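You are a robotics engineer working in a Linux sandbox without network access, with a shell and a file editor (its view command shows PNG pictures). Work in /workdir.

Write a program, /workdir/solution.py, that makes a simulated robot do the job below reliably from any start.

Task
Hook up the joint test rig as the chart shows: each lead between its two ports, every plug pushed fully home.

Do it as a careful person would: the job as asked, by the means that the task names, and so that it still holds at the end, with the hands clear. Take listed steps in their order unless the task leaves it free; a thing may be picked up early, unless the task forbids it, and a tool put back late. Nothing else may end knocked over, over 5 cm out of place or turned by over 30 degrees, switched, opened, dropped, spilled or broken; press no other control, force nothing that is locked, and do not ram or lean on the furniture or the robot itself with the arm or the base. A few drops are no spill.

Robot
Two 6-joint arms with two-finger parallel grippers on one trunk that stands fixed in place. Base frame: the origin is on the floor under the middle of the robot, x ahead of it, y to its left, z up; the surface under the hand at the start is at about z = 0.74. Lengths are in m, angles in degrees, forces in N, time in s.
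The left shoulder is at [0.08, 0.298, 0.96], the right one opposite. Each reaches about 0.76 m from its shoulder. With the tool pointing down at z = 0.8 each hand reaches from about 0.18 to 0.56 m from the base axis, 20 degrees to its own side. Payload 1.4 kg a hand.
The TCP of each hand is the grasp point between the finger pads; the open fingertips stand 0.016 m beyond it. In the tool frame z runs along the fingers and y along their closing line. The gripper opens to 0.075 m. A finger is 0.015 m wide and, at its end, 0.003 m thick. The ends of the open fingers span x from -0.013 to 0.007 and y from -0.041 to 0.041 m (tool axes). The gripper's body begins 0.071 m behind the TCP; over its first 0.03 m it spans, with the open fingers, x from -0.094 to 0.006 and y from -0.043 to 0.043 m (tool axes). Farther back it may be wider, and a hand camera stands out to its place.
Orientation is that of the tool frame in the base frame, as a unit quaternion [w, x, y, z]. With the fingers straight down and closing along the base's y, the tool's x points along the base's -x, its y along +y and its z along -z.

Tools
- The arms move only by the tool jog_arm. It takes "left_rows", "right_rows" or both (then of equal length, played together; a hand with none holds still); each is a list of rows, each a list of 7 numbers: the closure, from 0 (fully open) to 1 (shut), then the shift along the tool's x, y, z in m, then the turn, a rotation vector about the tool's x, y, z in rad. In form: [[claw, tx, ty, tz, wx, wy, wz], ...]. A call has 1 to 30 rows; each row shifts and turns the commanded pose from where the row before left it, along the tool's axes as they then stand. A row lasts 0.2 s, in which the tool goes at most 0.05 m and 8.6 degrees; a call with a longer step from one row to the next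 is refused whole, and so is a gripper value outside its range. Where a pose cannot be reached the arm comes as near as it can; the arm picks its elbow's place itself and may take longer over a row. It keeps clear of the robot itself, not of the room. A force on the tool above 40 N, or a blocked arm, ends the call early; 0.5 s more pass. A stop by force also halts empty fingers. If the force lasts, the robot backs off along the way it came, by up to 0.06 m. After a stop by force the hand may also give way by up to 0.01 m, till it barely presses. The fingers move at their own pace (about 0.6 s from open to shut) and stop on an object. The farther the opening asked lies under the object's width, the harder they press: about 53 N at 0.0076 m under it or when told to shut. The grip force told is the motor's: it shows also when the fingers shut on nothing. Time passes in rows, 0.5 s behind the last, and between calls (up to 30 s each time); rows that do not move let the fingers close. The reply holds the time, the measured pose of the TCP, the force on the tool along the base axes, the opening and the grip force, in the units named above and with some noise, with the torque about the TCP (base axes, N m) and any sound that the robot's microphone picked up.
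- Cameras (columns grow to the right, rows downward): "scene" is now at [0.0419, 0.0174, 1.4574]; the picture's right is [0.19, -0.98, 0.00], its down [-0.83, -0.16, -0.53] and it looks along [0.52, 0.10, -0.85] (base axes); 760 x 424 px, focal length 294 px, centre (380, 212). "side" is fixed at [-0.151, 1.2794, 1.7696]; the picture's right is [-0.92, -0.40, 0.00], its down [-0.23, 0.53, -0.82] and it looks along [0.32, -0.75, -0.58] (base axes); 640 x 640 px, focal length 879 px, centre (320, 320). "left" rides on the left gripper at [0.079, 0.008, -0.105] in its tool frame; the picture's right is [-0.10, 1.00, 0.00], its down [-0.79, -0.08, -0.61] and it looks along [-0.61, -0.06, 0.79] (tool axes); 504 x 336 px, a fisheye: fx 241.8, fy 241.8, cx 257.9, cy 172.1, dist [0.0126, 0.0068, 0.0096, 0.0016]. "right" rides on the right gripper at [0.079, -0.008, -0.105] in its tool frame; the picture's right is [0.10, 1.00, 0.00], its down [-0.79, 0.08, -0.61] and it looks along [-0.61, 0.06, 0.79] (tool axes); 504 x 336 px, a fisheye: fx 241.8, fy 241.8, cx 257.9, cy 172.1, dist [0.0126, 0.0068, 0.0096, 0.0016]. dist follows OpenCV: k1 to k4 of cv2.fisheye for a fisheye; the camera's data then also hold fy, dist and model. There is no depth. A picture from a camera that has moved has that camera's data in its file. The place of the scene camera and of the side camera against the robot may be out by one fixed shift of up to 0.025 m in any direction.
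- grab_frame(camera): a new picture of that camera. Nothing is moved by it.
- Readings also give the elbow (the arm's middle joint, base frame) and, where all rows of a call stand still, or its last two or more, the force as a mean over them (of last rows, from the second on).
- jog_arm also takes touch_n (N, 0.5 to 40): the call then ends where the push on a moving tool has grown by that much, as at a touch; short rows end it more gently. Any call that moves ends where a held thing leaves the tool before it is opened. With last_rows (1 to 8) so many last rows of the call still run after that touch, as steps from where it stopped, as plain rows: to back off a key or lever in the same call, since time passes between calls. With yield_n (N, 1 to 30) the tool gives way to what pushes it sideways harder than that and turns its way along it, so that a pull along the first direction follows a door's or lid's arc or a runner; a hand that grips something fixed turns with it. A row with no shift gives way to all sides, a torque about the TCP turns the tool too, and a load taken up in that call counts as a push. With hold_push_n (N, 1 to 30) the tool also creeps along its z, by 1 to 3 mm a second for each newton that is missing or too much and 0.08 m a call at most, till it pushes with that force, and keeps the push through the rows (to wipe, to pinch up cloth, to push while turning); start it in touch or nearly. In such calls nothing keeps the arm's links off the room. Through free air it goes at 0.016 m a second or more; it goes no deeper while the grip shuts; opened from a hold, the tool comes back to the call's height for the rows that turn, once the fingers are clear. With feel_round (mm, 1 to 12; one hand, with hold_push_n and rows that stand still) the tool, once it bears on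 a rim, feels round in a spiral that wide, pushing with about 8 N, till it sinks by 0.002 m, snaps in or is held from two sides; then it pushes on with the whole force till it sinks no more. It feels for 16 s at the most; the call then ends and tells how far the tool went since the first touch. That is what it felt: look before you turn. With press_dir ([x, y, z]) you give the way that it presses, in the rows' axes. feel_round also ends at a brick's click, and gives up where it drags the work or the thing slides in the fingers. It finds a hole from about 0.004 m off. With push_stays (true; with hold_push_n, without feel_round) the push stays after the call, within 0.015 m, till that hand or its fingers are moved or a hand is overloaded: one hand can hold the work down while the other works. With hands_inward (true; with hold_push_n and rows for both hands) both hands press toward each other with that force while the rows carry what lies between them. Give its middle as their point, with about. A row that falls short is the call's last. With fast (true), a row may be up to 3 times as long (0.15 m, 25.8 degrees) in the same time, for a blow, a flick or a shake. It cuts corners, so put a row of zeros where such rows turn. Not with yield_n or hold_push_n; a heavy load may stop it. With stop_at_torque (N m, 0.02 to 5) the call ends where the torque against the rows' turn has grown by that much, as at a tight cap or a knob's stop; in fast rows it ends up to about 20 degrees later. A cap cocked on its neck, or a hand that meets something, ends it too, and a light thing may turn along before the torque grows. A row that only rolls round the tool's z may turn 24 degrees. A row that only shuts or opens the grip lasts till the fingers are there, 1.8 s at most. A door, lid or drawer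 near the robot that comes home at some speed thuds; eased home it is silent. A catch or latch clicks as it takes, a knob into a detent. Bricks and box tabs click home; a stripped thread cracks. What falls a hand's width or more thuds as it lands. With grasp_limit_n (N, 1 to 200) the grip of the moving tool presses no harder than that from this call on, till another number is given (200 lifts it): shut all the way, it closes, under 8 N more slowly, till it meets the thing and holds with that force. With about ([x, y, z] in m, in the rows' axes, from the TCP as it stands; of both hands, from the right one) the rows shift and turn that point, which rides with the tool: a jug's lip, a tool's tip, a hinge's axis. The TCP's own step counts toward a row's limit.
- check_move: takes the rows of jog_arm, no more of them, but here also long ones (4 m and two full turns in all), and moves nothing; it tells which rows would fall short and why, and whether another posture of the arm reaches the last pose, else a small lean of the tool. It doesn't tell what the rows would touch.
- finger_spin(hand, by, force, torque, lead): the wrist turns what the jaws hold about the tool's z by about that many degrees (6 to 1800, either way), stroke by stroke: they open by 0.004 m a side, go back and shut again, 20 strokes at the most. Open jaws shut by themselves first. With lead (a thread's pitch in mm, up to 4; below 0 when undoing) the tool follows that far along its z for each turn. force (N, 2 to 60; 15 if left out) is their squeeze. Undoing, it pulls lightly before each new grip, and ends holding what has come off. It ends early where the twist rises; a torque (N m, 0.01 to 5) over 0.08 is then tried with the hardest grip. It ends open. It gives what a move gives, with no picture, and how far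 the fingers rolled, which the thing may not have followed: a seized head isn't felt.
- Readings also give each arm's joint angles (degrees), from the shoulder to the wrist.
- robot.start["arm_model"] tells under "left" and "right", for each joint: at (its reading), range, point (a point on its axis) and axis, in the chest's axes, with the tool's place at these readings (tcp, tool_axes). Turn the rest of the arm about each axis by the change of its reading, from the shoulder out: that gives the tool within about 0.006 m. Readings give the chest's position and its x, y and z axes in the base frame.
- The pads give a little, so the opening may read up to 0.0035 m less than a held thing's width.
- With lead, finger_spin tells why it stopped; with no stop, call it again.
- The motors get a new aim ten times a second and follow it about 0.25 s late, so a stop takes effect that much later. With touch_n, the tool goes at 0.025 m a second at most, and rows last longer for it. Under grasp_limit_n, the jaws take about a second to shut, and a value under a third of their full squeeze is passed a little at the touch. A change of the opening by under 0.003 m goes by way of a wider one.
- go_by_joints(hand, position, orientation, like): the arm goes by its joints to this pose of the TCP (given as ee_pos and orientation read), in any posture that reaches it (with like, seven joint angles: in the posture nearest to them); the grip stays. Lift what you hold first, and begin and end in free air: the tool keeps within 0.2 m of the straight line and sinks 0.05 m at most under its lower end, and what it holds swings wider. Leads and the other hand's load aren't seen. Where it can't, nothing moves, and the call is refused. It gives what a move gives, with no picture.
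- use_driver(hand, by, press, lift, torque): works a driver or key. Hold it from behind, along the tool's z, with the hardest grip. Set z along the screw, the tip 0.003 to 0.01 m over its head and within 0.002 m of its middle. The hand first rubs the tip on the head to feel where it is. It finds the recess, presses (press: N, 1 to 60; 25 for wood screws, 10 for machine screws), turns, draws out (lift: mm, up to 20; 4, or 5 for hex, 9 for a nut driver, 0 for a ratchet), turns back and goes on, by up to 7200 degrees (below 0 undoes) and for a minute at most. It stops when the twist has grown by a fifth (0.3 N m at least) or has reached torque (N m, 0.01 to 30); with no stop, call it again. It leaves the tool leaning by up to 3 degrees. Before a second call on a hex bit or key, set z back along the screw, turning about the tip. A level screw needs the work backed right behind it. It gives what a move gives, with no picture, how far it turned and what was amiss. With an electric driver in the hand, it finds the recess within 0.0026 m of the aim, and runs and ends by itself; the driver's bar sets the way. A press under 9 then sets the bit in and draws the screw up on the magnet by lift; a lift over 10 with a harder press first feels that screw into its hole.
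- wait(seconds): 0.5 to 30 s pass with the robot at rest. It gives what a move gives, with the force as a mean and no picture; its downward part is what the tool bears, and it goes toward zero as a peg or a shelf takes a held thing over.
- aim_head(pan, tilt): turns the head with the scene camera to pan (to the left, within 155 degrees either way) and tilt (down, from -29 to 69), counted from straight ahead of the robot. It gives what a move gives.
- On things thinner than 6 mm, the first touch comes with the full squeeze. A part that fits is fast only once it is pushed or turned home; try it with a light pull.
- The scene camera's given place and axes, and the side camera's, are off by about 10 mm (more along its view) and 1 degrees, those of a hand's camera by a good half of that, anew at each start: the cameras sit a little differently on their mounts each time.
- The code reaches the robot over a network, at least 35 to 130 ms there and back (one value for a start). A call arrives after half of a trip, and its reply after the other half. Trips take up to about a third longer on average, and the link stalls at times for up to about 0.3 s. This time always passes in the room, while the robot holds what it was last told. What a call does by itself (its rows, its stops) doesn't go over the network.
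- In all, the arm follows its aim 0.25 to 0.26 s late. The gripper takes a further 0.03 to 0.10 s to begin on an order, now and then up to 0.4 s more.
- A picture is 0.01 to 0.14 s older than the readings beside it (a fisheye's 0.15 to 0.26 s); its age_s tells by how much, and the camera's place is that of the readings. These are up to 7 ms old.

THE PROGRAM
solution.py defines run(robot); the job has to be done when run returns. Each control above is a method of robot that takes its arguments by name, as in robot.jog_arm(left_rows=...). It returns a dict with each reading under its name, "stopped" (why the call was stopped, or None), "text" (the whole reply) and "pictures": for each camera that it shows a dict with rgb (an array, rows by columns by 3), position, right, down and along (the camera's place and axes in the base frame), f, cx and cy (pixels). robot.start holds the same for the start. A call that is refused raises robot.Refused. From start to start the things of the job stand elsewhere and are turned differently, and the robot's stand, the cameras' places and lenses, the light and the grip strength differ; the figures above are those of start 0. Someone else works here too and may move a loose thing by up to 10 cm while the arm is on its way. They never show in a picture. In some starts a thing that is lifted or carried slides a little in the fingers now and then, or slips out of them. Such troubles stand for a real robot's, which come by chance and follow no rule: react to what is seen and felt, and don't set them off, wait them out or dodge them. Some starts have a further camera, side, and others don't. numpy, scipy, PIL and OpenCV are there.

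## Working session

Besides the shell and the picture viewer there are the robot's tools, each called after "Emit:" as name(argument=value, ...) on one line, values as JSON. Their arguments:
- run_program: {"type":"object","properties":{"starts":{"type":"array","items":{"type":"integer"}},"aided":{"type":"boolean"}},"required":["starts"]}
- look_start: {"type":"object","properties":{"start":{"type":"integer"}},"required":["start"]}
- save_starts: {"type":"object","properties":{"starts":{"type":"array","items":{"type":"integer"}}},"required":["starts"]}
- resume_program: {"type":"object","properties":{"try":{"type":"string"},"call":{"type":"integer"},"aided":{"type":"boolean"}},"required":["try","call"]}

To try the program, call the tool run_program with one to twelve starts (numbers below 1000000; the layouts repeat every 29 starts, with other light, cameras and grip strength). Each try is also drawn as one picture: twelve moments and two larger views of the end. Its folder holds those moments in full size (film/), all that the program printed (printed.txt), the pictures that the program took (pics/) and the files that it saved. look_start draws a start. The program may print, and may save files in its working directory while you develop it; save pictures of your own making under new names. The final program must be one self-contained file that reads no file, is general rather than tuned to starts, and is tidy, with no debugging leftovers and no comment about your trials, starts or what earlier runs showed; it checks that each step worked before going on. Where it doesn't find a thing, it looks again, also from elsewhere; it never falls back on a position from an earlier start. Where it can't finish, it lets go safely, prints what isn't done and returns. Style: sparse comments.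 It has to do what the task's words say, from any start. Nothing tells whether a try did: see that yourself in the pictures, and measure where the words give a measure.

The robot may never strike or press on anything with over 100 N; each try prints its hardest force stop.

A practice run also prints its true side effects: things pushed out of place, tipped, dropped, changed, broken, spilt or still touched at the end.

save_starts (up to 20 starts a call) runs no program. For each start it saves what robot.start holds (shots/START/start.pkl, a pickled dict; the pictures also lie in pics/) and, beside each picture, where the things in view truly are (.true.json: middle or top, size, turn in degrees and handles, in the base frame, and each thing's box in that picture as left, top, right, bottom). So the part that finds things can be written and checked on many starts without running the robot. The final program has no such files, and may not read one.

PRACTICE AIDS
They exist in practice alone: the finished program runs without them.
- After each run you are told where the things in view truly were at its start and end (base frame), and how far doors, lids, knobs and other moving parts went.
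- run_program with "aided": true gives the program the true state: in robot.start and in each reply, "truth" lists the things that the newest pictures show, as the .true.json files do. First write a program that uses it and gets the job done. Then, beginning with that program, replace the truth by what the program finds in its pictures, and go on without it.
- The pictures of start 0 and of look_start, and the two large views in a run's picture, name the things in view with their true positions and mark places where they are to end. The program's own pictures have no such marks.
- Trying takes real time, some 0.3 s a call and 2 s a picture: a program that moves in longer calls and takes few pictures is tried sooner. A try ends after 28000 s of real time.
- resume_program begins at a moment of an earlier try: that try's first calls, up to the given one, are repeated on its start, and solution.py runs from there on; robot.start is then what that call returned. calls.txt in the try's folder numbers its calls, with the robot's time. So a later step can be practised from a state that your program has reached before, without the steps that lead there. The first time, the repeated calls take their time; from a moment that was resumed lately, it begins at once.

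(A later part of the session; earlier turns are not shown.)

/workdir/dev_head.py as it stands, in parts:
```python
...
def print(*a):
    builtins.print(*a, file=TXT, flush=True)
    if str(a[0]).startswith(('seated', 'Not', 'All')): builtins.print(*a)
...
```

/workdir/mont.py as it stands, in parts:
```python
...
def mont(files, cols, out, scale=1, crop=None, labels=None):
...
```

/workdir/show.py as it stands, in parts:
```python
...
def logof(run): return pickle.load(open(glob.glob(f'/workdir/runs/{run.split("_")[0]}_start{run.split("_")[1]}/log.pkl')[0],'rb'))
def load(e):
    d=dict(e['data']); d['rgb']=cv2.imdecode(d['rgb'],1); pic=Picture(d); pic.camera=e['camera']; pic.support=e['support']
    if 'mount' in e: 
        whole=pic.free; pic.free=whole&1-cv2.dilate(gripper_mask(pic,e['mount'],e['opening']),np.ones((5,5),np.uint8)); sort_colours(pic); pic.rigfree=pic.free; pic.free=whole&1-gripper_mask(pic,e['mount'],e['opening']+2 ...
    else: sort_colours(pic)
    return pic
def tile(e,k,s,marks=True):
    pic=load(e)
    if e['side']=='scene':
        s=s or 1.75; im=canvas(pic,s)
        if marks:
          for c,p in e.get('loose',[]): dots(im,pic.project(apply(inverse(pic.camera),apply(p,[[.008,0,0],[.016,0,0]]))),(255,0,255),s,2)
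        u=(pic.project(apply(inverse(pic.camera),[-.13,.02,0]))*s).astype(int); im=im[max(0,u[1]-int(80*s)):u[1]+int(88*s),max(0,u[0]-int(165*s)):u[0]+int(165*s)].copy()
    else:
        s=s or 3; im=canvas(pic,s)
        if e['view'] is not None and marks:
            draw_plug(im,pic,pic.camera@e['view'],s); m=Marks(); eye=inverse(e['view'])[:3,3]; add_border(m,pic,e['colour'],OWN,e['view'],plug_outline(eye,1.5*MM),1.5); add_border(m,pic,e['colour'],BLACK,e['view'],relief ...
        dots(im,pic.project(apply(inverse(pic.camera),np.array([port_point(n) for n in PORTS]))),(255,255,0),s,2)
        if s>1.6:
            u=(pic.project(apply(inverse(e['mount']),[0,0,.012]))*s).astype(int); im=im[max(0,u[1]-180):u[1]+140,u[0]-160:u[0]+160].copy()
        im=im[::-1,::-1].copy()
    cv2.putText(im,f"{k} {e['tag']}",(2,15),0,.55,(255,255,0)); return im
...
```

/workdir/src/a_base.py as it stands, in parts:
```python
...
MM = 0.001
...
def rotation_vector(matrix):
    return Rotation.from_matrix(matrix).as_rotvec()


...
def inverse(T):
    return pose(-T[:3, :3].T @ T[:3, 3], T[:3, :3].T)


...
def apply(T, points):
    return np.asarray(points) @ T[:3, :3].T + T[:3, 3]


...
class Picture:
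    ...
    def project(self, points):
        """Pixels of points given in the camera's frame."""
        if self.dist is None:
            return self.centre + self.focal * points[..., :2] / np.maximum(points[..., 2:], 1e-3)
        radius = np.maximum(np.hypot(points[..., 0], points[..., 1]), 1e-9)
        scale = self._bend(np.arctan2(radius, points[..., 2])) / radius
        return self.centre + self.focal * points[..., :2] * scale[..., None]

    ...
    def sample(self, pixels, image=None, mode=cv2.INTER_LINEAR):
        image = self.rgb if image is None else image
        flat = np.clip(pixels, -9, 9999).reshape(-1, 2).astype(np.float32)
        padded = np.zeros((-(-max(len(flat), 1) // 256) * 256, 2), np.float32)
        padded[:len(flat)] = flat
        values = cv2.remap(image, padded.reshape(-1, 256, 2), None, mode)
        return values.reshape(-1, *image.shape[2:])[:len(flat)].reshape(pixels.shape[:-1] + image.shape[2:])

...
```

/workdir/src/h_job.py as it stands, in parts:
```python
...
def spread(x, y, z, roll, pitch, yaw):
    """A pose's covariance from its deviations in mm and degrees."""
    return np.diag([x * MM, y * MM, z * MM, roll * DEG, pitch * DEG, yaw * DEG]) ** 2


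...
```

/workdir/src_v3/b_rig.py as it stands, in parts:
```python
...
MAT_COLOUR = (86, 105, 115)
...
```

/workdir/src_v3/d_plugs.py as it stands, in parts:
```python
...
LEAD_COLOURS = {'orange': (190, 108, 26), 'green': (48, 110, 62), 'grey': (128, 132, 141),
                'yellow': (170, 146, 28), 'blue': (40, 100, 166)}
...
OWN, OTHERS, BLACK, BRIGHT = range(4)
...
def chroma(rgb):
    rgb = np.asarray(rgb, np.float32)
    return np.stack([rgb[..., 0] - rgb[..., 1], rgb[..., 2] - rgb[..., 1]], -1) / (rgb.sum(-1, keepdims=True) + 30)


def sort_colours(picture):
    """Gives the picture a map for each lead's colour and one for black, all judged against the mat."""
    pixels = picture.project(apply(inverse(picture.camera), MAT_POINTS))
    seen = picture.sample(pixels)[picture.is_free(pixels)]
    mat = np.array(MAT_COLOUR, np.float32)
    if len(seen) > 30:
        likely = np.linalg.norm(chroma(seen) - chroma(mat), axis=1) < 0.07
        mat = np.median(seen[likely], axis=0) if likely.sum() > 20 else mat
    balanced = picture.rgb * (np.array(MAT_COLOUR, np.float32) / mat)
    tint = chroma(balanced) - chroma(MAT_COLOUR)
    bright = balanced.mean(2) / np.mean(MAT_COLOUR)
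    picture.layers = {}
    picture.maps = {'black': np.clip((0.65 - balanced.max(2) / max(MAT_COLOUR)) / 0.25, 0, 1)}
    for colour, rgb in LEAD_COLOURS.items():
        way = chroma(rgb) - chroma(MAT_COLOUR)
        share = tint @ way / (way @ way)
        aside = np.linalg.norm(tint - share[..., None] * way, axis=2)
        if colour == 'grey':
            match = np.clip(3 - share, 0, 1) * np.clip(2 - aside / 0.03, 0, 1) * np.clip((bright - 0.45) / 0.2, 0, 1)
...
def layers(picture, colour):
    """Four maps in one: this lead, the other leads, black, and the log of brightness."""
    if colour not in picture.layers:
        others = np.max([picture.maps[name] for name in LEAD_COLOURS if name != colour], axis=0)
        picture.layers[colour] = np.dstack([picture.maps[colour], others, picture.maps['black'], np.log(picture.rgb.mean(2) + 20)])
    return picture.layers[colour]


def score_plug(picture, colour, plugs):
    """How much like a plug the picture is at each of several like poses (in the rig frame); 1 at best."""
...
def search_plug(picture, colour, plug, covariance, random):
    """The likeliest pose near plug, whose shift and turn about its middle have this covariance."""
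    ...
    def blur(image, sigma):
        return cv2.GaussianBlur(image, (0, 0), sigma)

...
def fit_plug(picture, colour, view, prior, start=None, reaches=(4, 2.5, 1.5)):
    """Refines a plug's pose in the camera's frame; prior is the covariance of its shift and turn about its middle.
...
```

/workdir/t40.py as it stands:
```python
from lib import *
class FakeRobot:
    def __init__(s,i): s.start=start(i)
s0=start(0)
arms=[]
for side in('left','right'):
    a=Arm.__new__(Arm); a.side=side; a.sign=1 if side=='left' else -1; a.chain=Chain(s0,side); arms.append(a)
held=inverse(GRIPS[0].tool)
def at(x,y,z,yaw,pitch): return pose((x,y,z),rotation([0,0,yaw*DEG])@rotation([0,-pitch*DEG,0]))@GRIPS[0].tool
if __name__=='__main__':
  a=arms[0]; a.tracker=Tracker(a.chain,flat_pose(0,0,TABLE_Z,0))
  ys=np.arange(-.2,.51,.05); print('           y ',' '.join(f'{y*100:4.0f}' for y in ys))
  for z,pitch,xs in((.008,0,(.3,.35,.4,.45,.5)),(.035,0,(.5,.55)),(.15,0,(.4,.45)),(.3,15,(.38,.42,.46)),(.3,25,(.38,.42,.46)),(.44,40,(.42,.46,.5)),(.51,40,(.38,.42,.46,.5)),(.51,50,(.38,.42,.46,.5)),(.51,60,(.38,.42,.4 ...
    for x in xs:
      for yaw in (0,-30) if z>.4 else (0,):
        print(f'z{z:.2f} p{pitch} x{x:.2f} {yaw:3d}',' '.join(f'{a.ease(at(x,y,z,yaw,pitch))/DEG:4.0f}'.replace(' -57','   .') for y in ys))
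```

```bash
cd /workdir && awk '/fell short/{f=1} f' runs/021_start2/log.txt | grep -v -E 'creep|order' | cut -c1-140 | head -70
```

```text
  giving up: the arm fell short
  lay down at [-84.5 260.0 8.3 0.0 0.0 0.0]
    heard: pop
TROUBLE the arm fell short
  82 c284 t525 sight s0.81 body 0.10 relief 0.56 plug [-0.0 171.6 33.3 -4.7 7.4 -5.6]
  inspect BRAKE False 0.0 0.01
  83 c284 t525 sight s0.81 body 0.92 relief 1.00 plug [1.2 219.3 34.7 -5.6 1.7 2.6]
  inspect ENCODER True 1.2 0.9
  84 c286 t528 sight s0.72 body 0.21 relief 0.00 plug [-12.2 -0.0 34.9 5.1 0.1 0.6]
  inspect X3 False 0.0 0.02
  85 c286 t528 sight s0.72 body 0.90 relief 1.00 plug [0.9 43.8 34.1 -1.8 2.5 -1.5]
  inspect X2 True 0.9 0.74
  86 c290 t536 sight s0.72 body 0.92 relief 1.00 plug [0.5 -281.3 35.2 -7.7 -0.6 -0.8]
  inspect SUPPLY True 0.5 0.88
  87 c292 t539 sight s0.80 body 0.92 relief 1.00 plug [0.6 -87.5 35.1 7.2 -0.3 0.3]
  inspect X5 True 0.6 0.76
  88 c295 t543 survey s0.00 loose  scores gre0.66
left grey BRAKE [-233.3 348.6 8.3 0.0 0.0 -7.0]
  89 c297 t551 lost s0.74 score 0.41
TROUBLE the plug is not where it was
  90 c300 t556 survey s0.00 loose  scores gre0.61
left grey X3 [-9.2 -28.4 8.3 0.0 0.0 -60.0]
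  91 c302 t567 sight s0.74 body 0.68 relief 0.00 plug [-7.9 -25.5 6.9 -0.2 0.6 -52.9]
  grip 2 2.71 [0. 0. 0.]
  92 c304 t571 sight s0.81 body 0.51 relief 1.00 plug [-12.3 -25.4 8.1 -1.6 16.4 -50.3]
TROUBLE the plug lies otherwise
  93 c307 t575 survey s0.00 loose  scores gre0.58
left grey BRAKE [-279.0 342.3 8.3 0.0 0.0 -19.0]
  94 c309 t583 lost s0.66 score 0.38
TROUBLE the plug is not where it was
  95 c312 t588 survey s0.00 loose  scores gre0.00
left grey BRAKE [-99.3 345.0 8.3 0.0 0.0 -19.0]
  96 c314 t597 sight s0.87 body 0.38 relief 0.00 plug [-123.4 352.9 8.3 7.4 -1.5 -174.4]
  grip 8 5.1 [0. 0. 1.]
  97 c316 t600 sight s0.93 body 0.33 relief 0.00 plug [-124.7 351.5 12.0 -6.6 2.8 179.9]
  98 c316 t600 sight s0.93 body 0.18 relief 0.00 plug [-124.7 352.6 7.2 1.1 -12.5 -174.2]
  99 c316 t600 sight s0.93 body 0.52 relief 0.00 plug [-114.4 354.7 1.1 -8.4 -10.6 -179.9]
TROUBLE the plug was lost from sight
  100 c319 t605 survey s0.00 loose  scores gre0.00
left grey X3 [-124.2 350.0 8.3 0.0 0.0 -169.0]
  101 c321 t614 lost s0.91 score 0.41
TROUBLE the plug is not where it was
  102 c324 t619 survey s0.00 loose  scores gre0.58
left grey BRAKE [-223.2 344.7 8.3 0.0 0.0 -15.0]
  103 c326 t628 sight s0.72 body 0.21 relief 0.00 plug [-254.4 346.2 9.1 5.3 -4.7 -162.1]
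  grip 9 5.11 [0. 0. 1.]
  104 c328 t631 sight s0.94 body 0.37 relief 0.00 plug [-253.5 351.6 8.2 -6.5 -6.2 -179.4]
  105 c328 t631 sight s0.94 body 0.33 relief 0.00 plug [-250.8 350.3 12.3 -9.8 -15.5 -176.8]
  106 c328 t631 sight s0.94 body 0.33 relief 0.00 plug [-267.4 346.8 0.3 -8.2 5.7 178.5]
TROUBLE the plug was lost from sight
  107 c331 t636 survey s0.00 loose  scores gre0.00
left grey X3 [-253.2 346.7 8.3 0.0 0.0 -165.0]
  108 c333 t645 sight s0.80 body 0.19 relief 0.00 plug [-251.2 346.0 5.8 2.2 4.2 -158.7]
  grip 8 6.1 [0. 0. 1.]
  109 c335 t648 sight s0.93 body 0.19 relief 0.00 plug [-255.9 346.6 1.1 1.8 -2.7 -161.3]
  110 c335 t648 sight s0.93 body 0.22 relief 0.00 plug [-254.8 344.8 7.2 -12.1 -12.5 -163.3]
  111 c335 t648 sight s0.93 body 0.19 relief 0.00 plug [-254.7 351.5 9.9 -3.3 -23.3 -171.6]
TROUBLE the plug was lost from sight
  112 c338 t653 survey s0.00 loose  scores gre0.00
left grey X3 [-254.2 346.7 8.3 0.0 0.0 -165.0]
  113 c340 t662 lost s0.78 score 0.41
TROUBLE the plug is not where it was
  114 c343 t666 survey s0.00 loose  scores gre0.48
left orange MOTOR [-148.3 -57.8 8.3 0.0 0.0 -105.0]
  115 c345 t677 sight s0.83 body 1.00 relief 0.00 plug [-147.9 -58.1 8.8 1.7 -2.1 -107.2]
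  grip 12 6.44 [0.   0.   0.01]
  116 c347 t683 sight s0.91 body 0.87 relief 0.00 plug [-148.3 -57.4 10.4 1.6 -2.1 -106.1]
  117 c349 t685 sight s0.88 body 0.87 relief 0.00 plug [-148.1 -57.8 10.7 0.8 -1.9 -105.9]
  118 c353 t689 sight s0.87 body 0.85 relief 0.00 plug [-148.1 -58.6 11.1 1.0 -2.0 -105.8]
  width 2.5999999999999996
```

```bash
cd /workdir && cat > t52.py <<'E'
from show import *
TOP=np.array([[(x,y,9) for x in np.arange(-26,-11,2)] for y in np.arange(-6,6.1,1)])*MM
rows=[]
for s in [0,2,4,5,6,9,16,18]:
    L=logof(f'021_{s}')
    for k,e in enumerate(L):
        if e['tag']!='held': continue
        j=k-1
        while L[j]['tag']=='refit': j-=1
        if L[j]['tag']!='sight': continue
        pic=load(e); v=pic.sample(pic.project(apply(e['view'],TOP)),layers(pic,e['colour']))
        own=cv2.blur(v[...,OWN].mean(1)[:,None],(1,3))[:,0]; oth=cv2.blur(v[...,OTHERS].mean(1)[:,None],(1,3))[:,0]
        rows.append((round(float(own.min()),2),round(float(oth.max()),2),round(float(own.max()),2),s,k,e['colour']))
for r in sorted(rows)[:34]: print(r)
print(len(rows)); print(sorted(rows,key=lambda r:-r[1])[:14])
E
python t52.py
```

```text
(0.0, 0.27, 0.85, 2, 81, 'orange')
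(0.0, 0.46, 1.0, 0, 141, 'green')
(0.0, 0.93, 0.72, 6, 81, 'green')
(0.0, 0.96, 0.75, 6, 101, 'green')
(0.03, 0.0, 0.99, 0, 106, 'green')
(0.14, 0.0, 0.46, 0, 20, 'blue')
(0.15, 0.0, 0.83, 9, 42, 'blue')
(0.27, 0.0, 0.45, 4, 121, 'blue')
(0.29, 0.0, 0.63, 9, 78, 'green')
(0.32, 0.01, 0.87, 18, 31, 'green')
(0.35, 0.02, 0.87, 9, 97, 'green')
(0.43, 0.0, 0.8, 9, 21, 'blue')
(0.51, 0.0, 1.0, 9, 53, 'grey')
(0.51, 0.01, 0.81, 16, 123, 'green')
(0.52, 0.0, 0.84, 0, 116, 'green')
(0.55, 0.0, 0.74, 18, 60, 'green')
(0.58, 0.0, 0.74, 6, 20, 'blue')
(0.58, 0.0, 0.97, 18, 102, 'blue')
(0.62, 0.06, 1.0, 6, 138, 'yellow')
(0.64, 0.0, 0.84, 4, 6, 'grey')
(0.64, 0.0, 0.88, 16, 80, 'green')
(0.66, 0.0, 0.95, 18, 85, 'blue')
(0.66, 0.17, 0.9, 6, 175, 'yellow')
(0.67, 0.0, 0.81, 5, 73, 'blue')
(0.73, 0.0, 0.94, 5, 31, 'green')
(0.73, 0.17, 1.0, 0, 153, 'yellow')
(0.74, 0.0, 0.93, 16, 41, 'grey')
(0.76, 0.0, 1.0, 2, 31, 'blue')
(0.77, 0.0, 0.88, 5, 20, 'orange')
(0.77, 0.0, 0.89, 18, 74, 'green')
(0.78, 0.0, 0.88, 5, 45, 'green')
(0.78, 0.0, 0.93, 2, 70, 'green')
(0.79, 0.0, 1.0, 16, 55, 'grey')
(0.79, 0.1, 0.97, 9, 150, 'yellow')
88
[(0.0, 0.96, 0.75, 6, 101, 'green'), (0.0, 0.93, 0.72, 6, 81, 'green'), (0.0, 0.46, 1.0, 0, 141, 'green'), (0.0, 0.27, 0.85, 2, 81, 'orange'), (0.73, 0.17, 1.0, 0, 153, 'yellow'), (0.66, 0.17, 0.9, 6, 175, 'yellow'), (0.79, 0.13, 1.0, 0, 160, 'yellow'), (0.81, 0.1, 0.98, 5, 123, 'yellow'), (0.79, 0.1, 0.97, 9, 150, 'yellow'), (0.89, 0.07, 1.0, 5, 109, 'yellow'), (0.88, 0.07, 0.98, 16, 163, 'yellow'), (0.62, 0.06, 1.0, 6, 138, 'yellow'), (0.86, 0.06, 1.0, 18, 152, 'yellow'), (0.35, 0.02, 0.87, 9, 97, 'green')]
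```

```bash
cd /workdir && sed -i 's/def tile(e,k,s,marks=True)/def tile(e,k,s,marks=not os.environ.get("RAW"))/; 1s/^/import os\n/' show.py && RAW=1 python show.py 021_2 "[81]" 021_0 "[141,106,20,116]" 021_6 "[81,101]" 021_9 "[42,78,97,21,53]" 021_4 "[121]" 021_18 "[31,60]" 3
```

```text
(no output)
```

View /workdir/v/a.png

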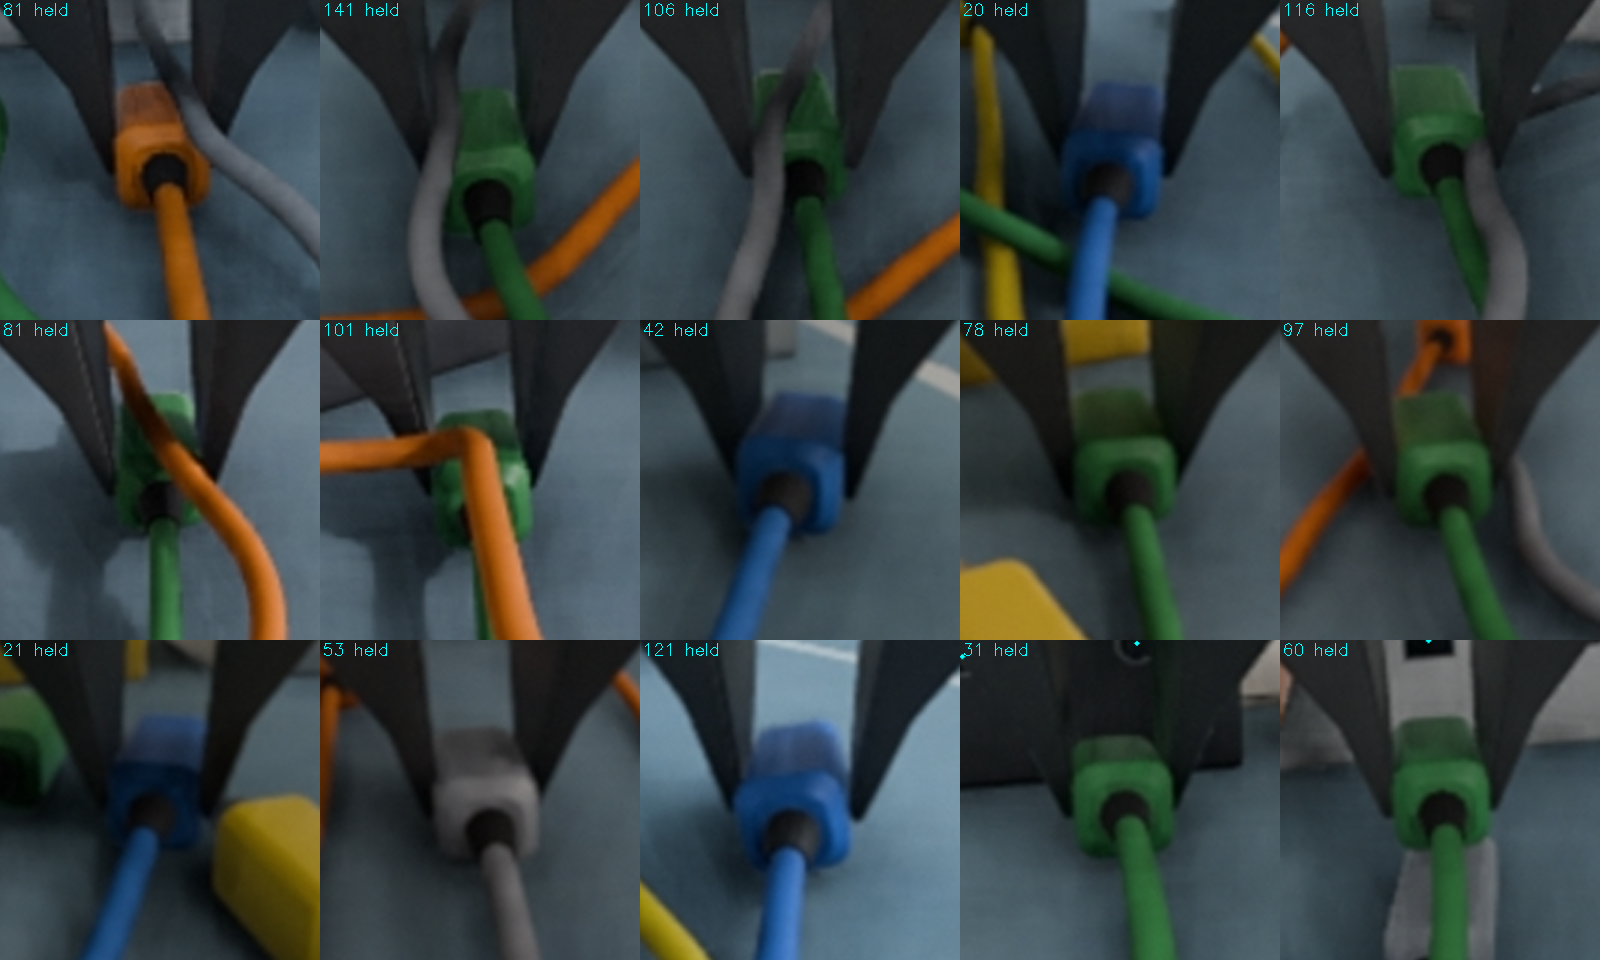

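```bash
cd /workdir && cp -r src src_v4 && python - <<'E'
import re
p='src/d_plugs.py'; s=open(p).read()
s=s.replace("    tint = chroma(balanced) - chroma(MAT_COLOUR)\n","    picture.tint = tint = chroma(balanced) - chroma(MAT_COLOUR)\n")
open(p,'w').write(s)
E
cat > t52.py <<'E'
from show import *
TOP=np.array([[[(x+dx,y,8.5) for dx in (-3,-1,1,3)] for y in np.arange(-6.5,6.6,1)] for x in (-5,-14,-23)])*MM
def hidden(pic,colour,view):
    px=pic.project(apply(view,TOP))
    grey=chroma(LEAD_COLOURS['grey'])-chroma(MAT_COLOUR); way=chroma(LEAD_COLOURS[colour])-chroma(LEAD_COLOURS['grey'])
    oth=np.max([pic.sample(px,pic.maps[n]) for n in LEAD_COLOURS if n not in (colour,'grey')],axis=0)
    if colour!='grey':
        sat=(pic.sample(px,pic.tint)-grey)@way/(way@way)
        oth=np.maximum(oth,np.clip((0.25-sat)/0.15,0,1))
    return cv2.blur(oth.mean(2),(3,1),borderType=cv2.BORDER_REPLICATE).max(1)
rows=[]
for s in [0,2,4,5,6,9,16,18]:
    L=logof(f'021_{s}')
    for k,e in enumerate(L):
        if e['tag']!='held': continue
        j=k-1
        while L[j]['tag']=='refit': j-=1
        if L[j]['tag']!='sight': continue
        pic=load(e); h=hidden(pic,e['colour'],e['view'])
        rows.append((round(float(h.min()),2),h.round(2),s,k,e['colour']))
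for r in sorted(rows,key=lambda r:-r[1].sum())[:16]: print(r)
E
python t52.py
```

```text
(1.0, array([1., 1., 1.], dtype=float32), 0, 141, 'green')
(1.0, array([1., 1., 1.], dtype=float32), 2, 81, 'orange')
(1.0, array([1., 1., 1.], dtype=float32), 6, 81, 'green')
(0.98, array([1.  , 0.98, 1.  ], dtype=float32), 0, 106, 'green')
(0.05, array([0.05, 0.92, 1.  ], dtype=float32), 6, 101, 'green')
(0.02, array([1.  , 0.65, 0.02], dtype=float32), 6, 138, 'yellow')
(0.16, array([0.24, 0.26, 0.16], dtype=float32), 0, 153, 'yellow')
(0.2, array([0.21, 0.21, 0.2 ], dtype=float32), 6, 175, 'yellow')
(0.12, array([0.24, 0.22, 0.12], dtype=float32), 0, 160, 'yellow')
(0.11, array([0.22, 0.2 , 0.11], dtype=float32), 5, 123, 'yellow')
(0.09, array([0.25, 0.19, 0.09], dtype=float32), 5, 109, 'yellow')
(0.16, array([0.17, 0.18, 0.16], dtype=float32), 9, 150, 'yellow')
(0.1, array([0.26, 0.15, 0.1 ], dtype=float32), 18, 152, 'yellow')
(0.08, array([0.26, 0.15, 0.08], dtype=float32), 9, 97, 'green')
(0.0, array([0.4, 0. , 0. ], dtype=float32), 16, 30, 'orange')
(0.0, array([0.39, 0.  , 0.  ], dtype=float32), 18, 6, 'orange')
```

```bash
cd /workdir && cat > t53.py <<'E'
from show import *
rnd=np.random.default_rng(0)
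def wide(pic,colour,view):
    far=spread(6,.5,3.5,.5,14,.5)
    found=search_plug(pic,colour,pic.camera@view,far,rnd)
    return fit_plug(pic,colour,view,far,inverse(pic.camera)@found)
ims=[]
for s in [0,2,4,5,6,9,16,18]:
    L=logof(f'021_{s}')
    for k,e in enumerate(L):
        if e['tag']!='refit' or L[k-1]['tag']=='refit': continue
        if e['relief']>0.7 and e['body']>0.6: continue
        if s==16 and k>85 and k<118: continue
        pic=load(e); view=e['view']@inverse(e['change'])
        f,_,b,r=wide(pic,e['colour'],view)
        sc=[score_plug(pic,e['colour'],(pic.camera@v)[None])[0] for v in (e['view'],f)]
        d=inverse(view)@f
        print(s,k,e['colour'],f"near {e['body']:.2f} {e['relief']:.2f} s{sc[0]:.2f} | far {b:.2f} {r:.2f} s{sc[1]:.2f}",(d[:3,3]*1e3).round(1),np.degrees(rotation_vector(d[:3,:3])).round(0))
        ims.append(tile(dict(e,view=f),f'{s}:{k}',2.2)[40:,40:-40]); cv2.putText(ims[-1],f'{s}:{k}',(2,15),0,.55,(255,255,0))
mont(ims,7,'v/a.png')
E
python t53.py
```

```text
0 60 grey near 0.41 0.00 s0.37 | far 0.50 0.00 s0.36 [-0.3 -0.2  0.9] [ 0. -8.  0.]
0 75 grey near 0.58 1.00 s0.45 | far 0.59 1.00 s0.45 [-3.8  0.   0.1] [ 0.  0. -0.]
0 105 green near 0.47 0.78 s0.51 | far 0.33 0.22 s0.54 [ 2.  -0.  -0.2] [-0. -8.  0.]
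0 107 green near 0.30 0.44 s0.36 | far 0.33 0.44 s0.51 [ 3.3 -0.1 -5.1] [-0.  6.  0.]
0 117 green near 0.31 0.44 s0.29 | far 0.30 0.11 s0.32 [-2.  -0.4 -9.3] [-0. 29. -0.]
0 140 green near 0.49 0.78 s0.71 | far 0.46 0.78 s0.71 [-0.7 -0.4  0.1] [-0. -2.  0.]
0 143 green near 0.23 0.78 s0.49 | far 0.24 0.78 s0.50 [ 0.7  0.  -0.3] [ 0. -1.  0.]
2 19 grey near 0.58 1.00 s0.51 | far 0.70 1.00 s0.54 [ 5.2 -0.  -1.1] [-0. -0.  0.]
4 5 grey near 0.52 0.89 s0.43 | far 0.56 0.89 s0.42 [-3.1 -0.3  0.4] [ 0. -0. -0.]
4 120 blue near 0.53 1.00 s0.47 | far 0.35 1.00 s0.41 [-0.4 -0.2  1.6] [-0. -2.  0.]
4 122 blue near 0.44 1.00 s0.60 | far 0.43 1.00 s0.59 [-0.2  0.1  0.3] [-0. -1. -0.]
6 79 green near 0.50 0.00 s0.55 | far 0.44 0.33 s0.60 [ 0.4 -0.   1. ] [ 0. -5.  0.]
6 82 green near 0.42 0.33 s0.57 | far 0.53 0.22 s0.73 [ -6.3  -0.1 -10.5] [ 0. 28.  0.]
6 90 green near 0.39 0.00 s0.42 | far 0.71 0.00 s0.84 [ 9.9 -0.6 10.5] [  0. -14.  -0.]
6 93 green near 0.16 0.11 s0.36 | far 0.62 1.00 s0.79 [ 9.2 -0.6 11.4] [  0. -17.  -0.]
6 100 green near 0.88 0.00 s0.53 | far 0.82 0.00 s0.53 [-0.7 -0.   0.1] [-0. -1.  0.]
9 19 blue near 0.37 0.00 s0.36 | far 0.48 0.00 s0.42 [-1.7  0.4 -6.8] [ 0. 19.  0.]
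9 22 blue near 0.28 1.00 s0.50 | far 0.65 0.33 s0.59 [ 6.9  0.  -7.6] [ 0. 17.  0.]
16 19 orange near 0.24 0.22 s0.31 | far 0.27 0.22 s0.61 [ 2.5 -0.2 -2.5] [ 0. 20.  0.]
16 22 orange near 0.16 0.22 s0.29 | far 0.61 0.22 s0.72 [12.7 -0.9  8.9] [  0. -15.  -0.]
16 81 green near 0.73 0.00 s0.50 | far 0.83 1.00 s0.91 [-0.8 -0.   4.6] [ -0. -22.  -0.]
16 83 green near 0.68 0.00 s0.49 | far 0.73 1.00 s0.91 [-1.7  0.1  2.4] [ -0. -18.  -0.]
16 85 green near 0.67 0.00 s0.49 | far 0.80 1.00 s0.92 [-2.7 -0.1  2.5] [ -0. -18.  -0.]
18 30 green near 0.60 1.00 s0.50 | far 0.78 1.00 s0.77 [ 0.5 -0.  -5. ] [-0. 10.  0.]
18 59 green near 0.58 1.00 s0.64 | far 0.51 1.00 s0.71 [-0.4 -0.1 -0.8] [ 0.  3. -0.]
18 73 green near 0.76 0.11 s0.63 | far 0.80 0.22 s0.61 [-3.1 -0.1  3.8] [ 0. -6. -0.]
18 112 grey near 0.53 1.00 s0.48 | far 0.57 1.00 s0.48 [-0.6 -0.2 -0. ] [-0.  0. -0.]
```

View /workdir/v/a.png

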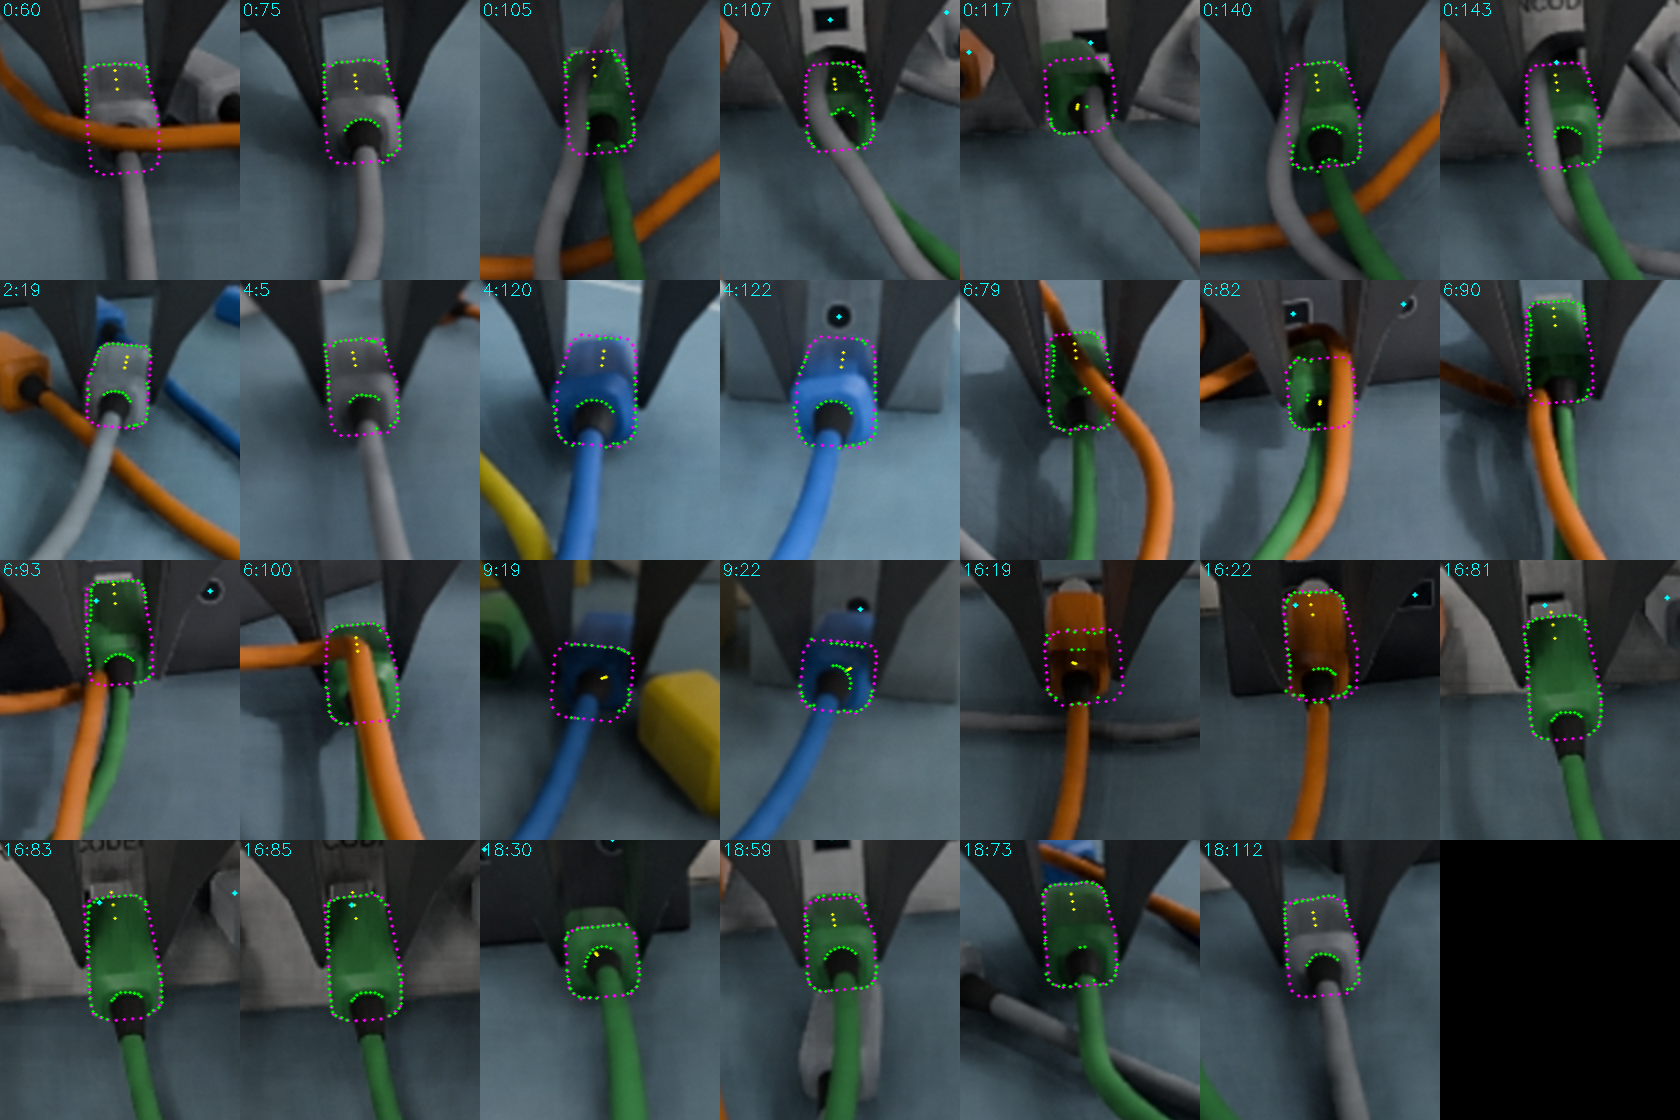

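```bash
cd /workdir && awk '/left green X2 \[-164/{f=1} /right blue/{f=0} f' runs/021_start18/log.txt | grep -E '^  [0-9]+ ' | awk '{print $1,$4,$7,$9}' | tr '\n' ';'; echo; grep -n -E 'lost' runs/021_start0/log.txt; RAW=1 python show.py 021_18 "[39,43,53]" 021_0 "[45,121]" 1.1; cp v/a.png v/b.png;  python show.py 021_18 "[38,42]" 021_0 "[120]" 1.75; python - <<'E'
import cv2,numpy as np
a=cv2.imread('/workdir/v/a.png');b=cv2.imread('/workdir/v/b.png')
w=max(a.shape[1],b.shape[1]); f=lambda i:np.pad(i,((0,0),(0,w-i.shape[1]),(0,0)))
cv2.imwrite('/workdir/v/a.png',np.vstack([f(b),f(a)]))
E
```

```text
40 sight 0.30 0.00;41 sight 0.48 0.00;42 sight 0.50 0.00;43 sight 0.56 0.00;44 survey scores blu0.68;45 lost 0.43 ;46 survey scores blu0.68;47 sight 0.31 0.56;48 sight 0.24 0.22;49 sight 0.49 0.11;50 sight 0.52 0.00;51 survey scores ;52 sight 1.00 0.00;53 sight 0.58 0.78;54 survey scores blu0.67;55 sight 0.92 1.00;56 sight 0.92 1.00;57 sight 0.96 1.00;58 sight 0.89 1.00;59 refit 0.58 1.00;60 held [4.5 -0.3;61 top  ;62 hang  ;63 down  ;64 held [4.5 -0.3;65 held [4.5 -0.3;66 held [4.5 -0.3;67 held [4.5 -0.3;68 survey scores gre0.69;69 sight 0.94 0.00;70 sight 0.76 0.89;71 sight 0.78 0.78;72 sight 0.39 0.89;73 refit 0.76 0.11;74 held [5.1 3.3;75 held [5.1 3.3;76 held [5.1 3.3;77 held [5.1 3.3;78 held [5.1 3.3;79 survey scores blu0.69;
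96:  52 c183 t353 lost s0.90 score 0.00
219:  120 c382 t720 lost s0.64 score 0.16
```

View /workdir/v/a.png

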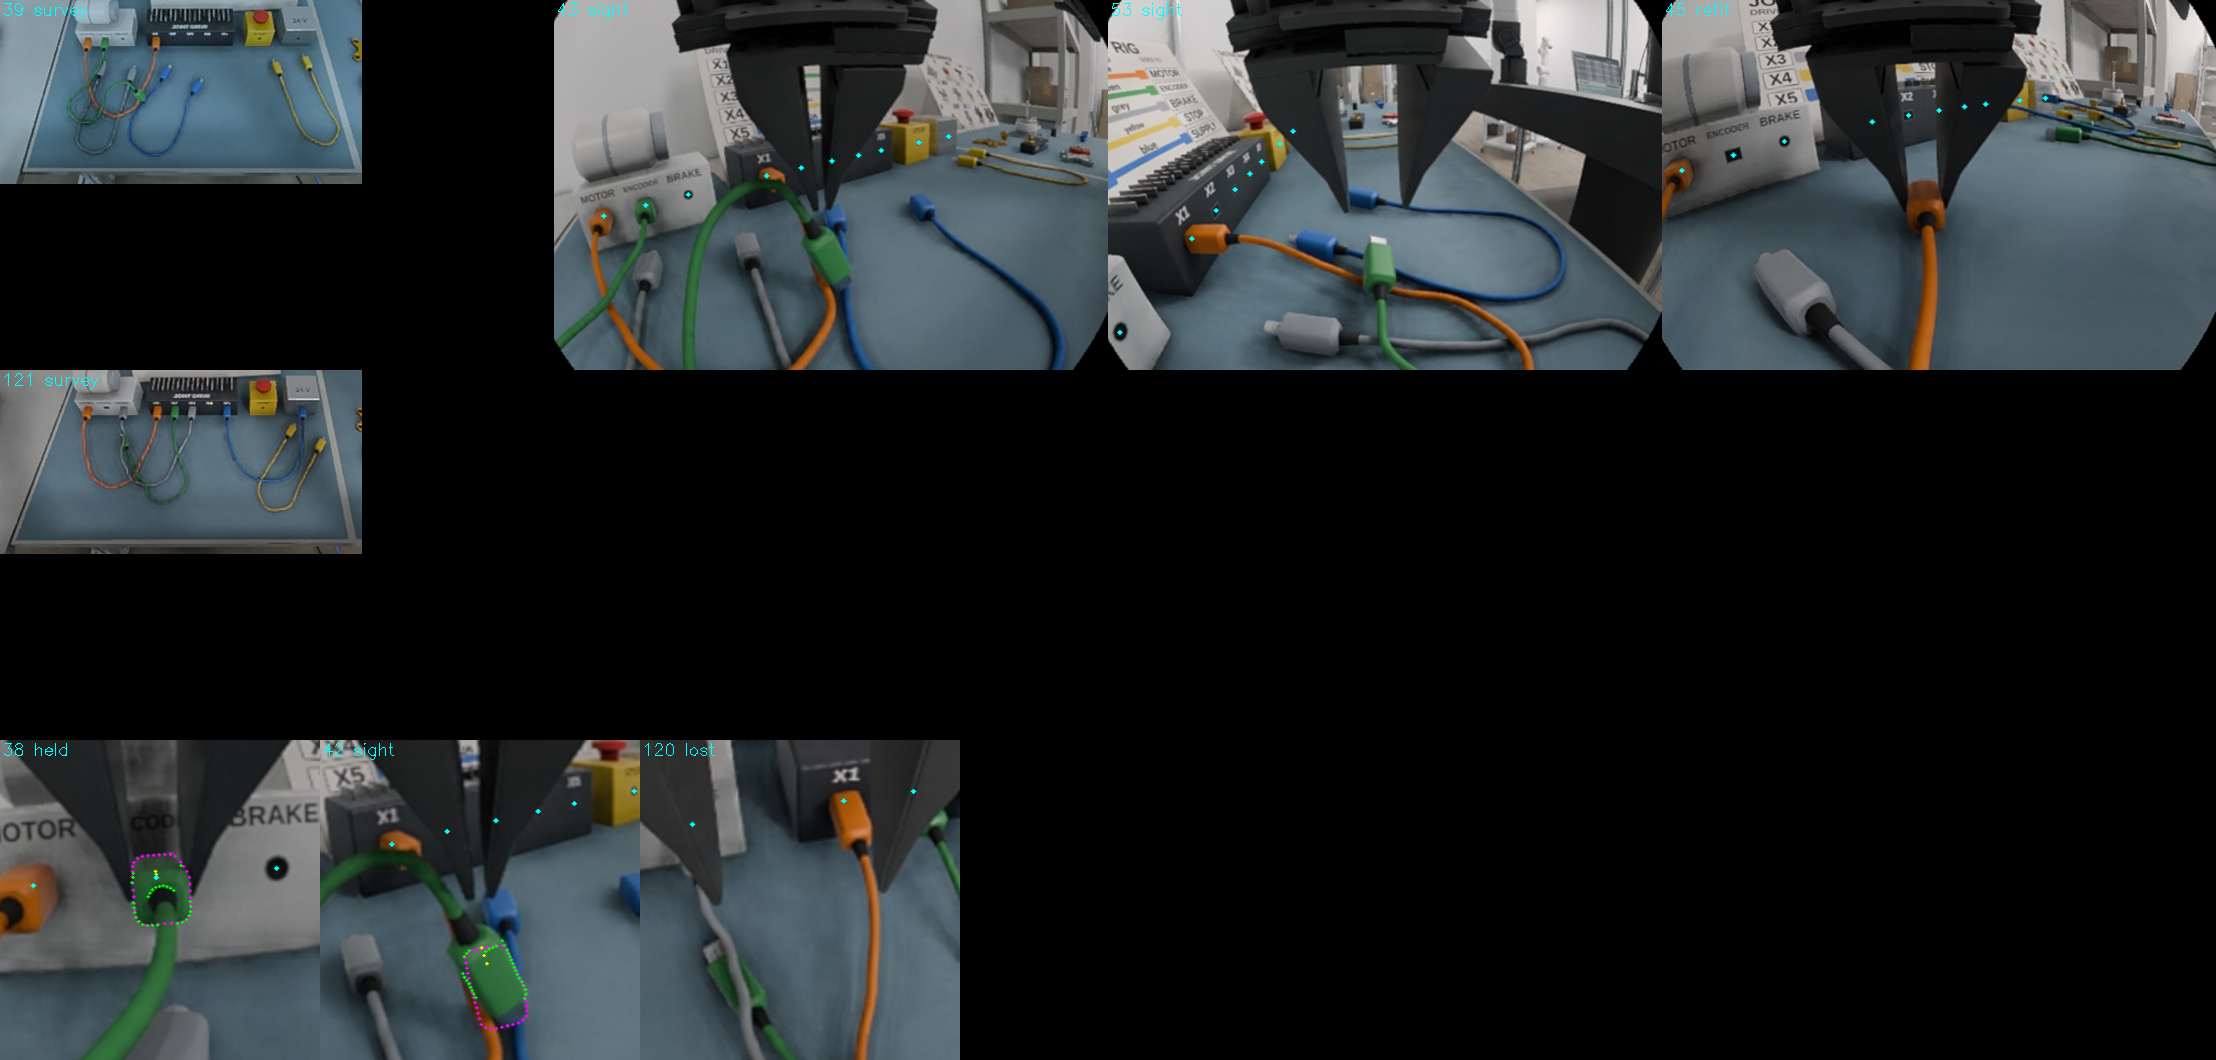

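```bash
cd /workdir && cat t42.py; cat t41.py | head -30
```

```text
from t40 import *
C=pickle.load(open('clean.pkl','rb'))
def log(*a): pass
note=lambda *a,**k:None
import lib; lib.log=log; lib.note=note
for i in sorted(C):
    d,cam,rig=C[i]; t=time.time()
    job=Job.__new__(Job); job.arms=arms; job.seated=set(); job.plugs=[]; job.head=cam; job.moves,job.attempts,job.restarts=(dict.fromkeys(CHART,0) for _ in range(3))
    class R: 
        def grab_frame(s,camera): return {'pictures':{'scene':d}}
    job.robot=R()
    for a in arms: a.tracker=Tracker(a.chain,rig)
    job.reaches={a:Reach(a) for a in arms}; t1=time.time()
    scene,loose=job.survey(); t2=time.time(); plan=Plan(job.reaches,scene,loose,job.seated,job.moves); cost,order=plan.rest(frozenset()); txt=''; before=frozenset()
    for l in order:
        c,st=plan.first_step(l,before); txt+=f' {l[:3]} {st[0].side[0]}{st[2][:3]} {c:.1f} {plan.landing(st[0],st[2],before)[1]:.2f}|' if st else l+' none'; before|={l}
    print(i,len(loose),txt,f'{t1-t:.1f} {t2-t1:.1f} {time.time()-t2:.1f}')
from t40 import *
for i in range(29):
    th=truth(i); man=[t for t in th if t['name']=='manifold']
    if not man: print(i,'no manifold'); continue
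    rx,ry=man[0]['centre'][0]+.242,man[0]['centre'][1]+.457; rig=flat_pose(rx,ry,TABLE_Z,0)
    for a in arms: a.tracker=Tracker(a.chain,rig)
    txt=f'{i} {rx:.2f} {ry:.2f} '
    for c in CHART:
        ps=sorted([t for t in th if t['name']==c+' plug'],key=lambda t:-t['centre'][1]); ports=sorted(CHART[c],key=lambda p:-PORTS[p]); best=[]
        if len(ps)!=2: txt+=f' {c}?'; continue
        for t,port,side in zip(ps,ports,(1,-1)):
            yaw=[v for k,v in t.items() if 'turn' in k or 'yaw' in k][0]+90; x,y=np.array(t['centre'][:2])-(rx,ry)
            for a in arms:
                e=[a.ease(at(x+.015,y,.008,yaw,0)),a.ease(at(0,PORTS[port],.035,0,0)),max(a.ease(at(-.075,PORTS[port]-side*.1,.5,w,55)) for w in (0,-25*a.sign)),a.ease(at(-.1,PORTS[port],.3,10*side,20))]
                best.append((min(e)/DEG,a.side[0]+port))
        b=max(best); txt+=f' {b[1]:8s}{b[0]:4.0f}'
    print(txt)
```

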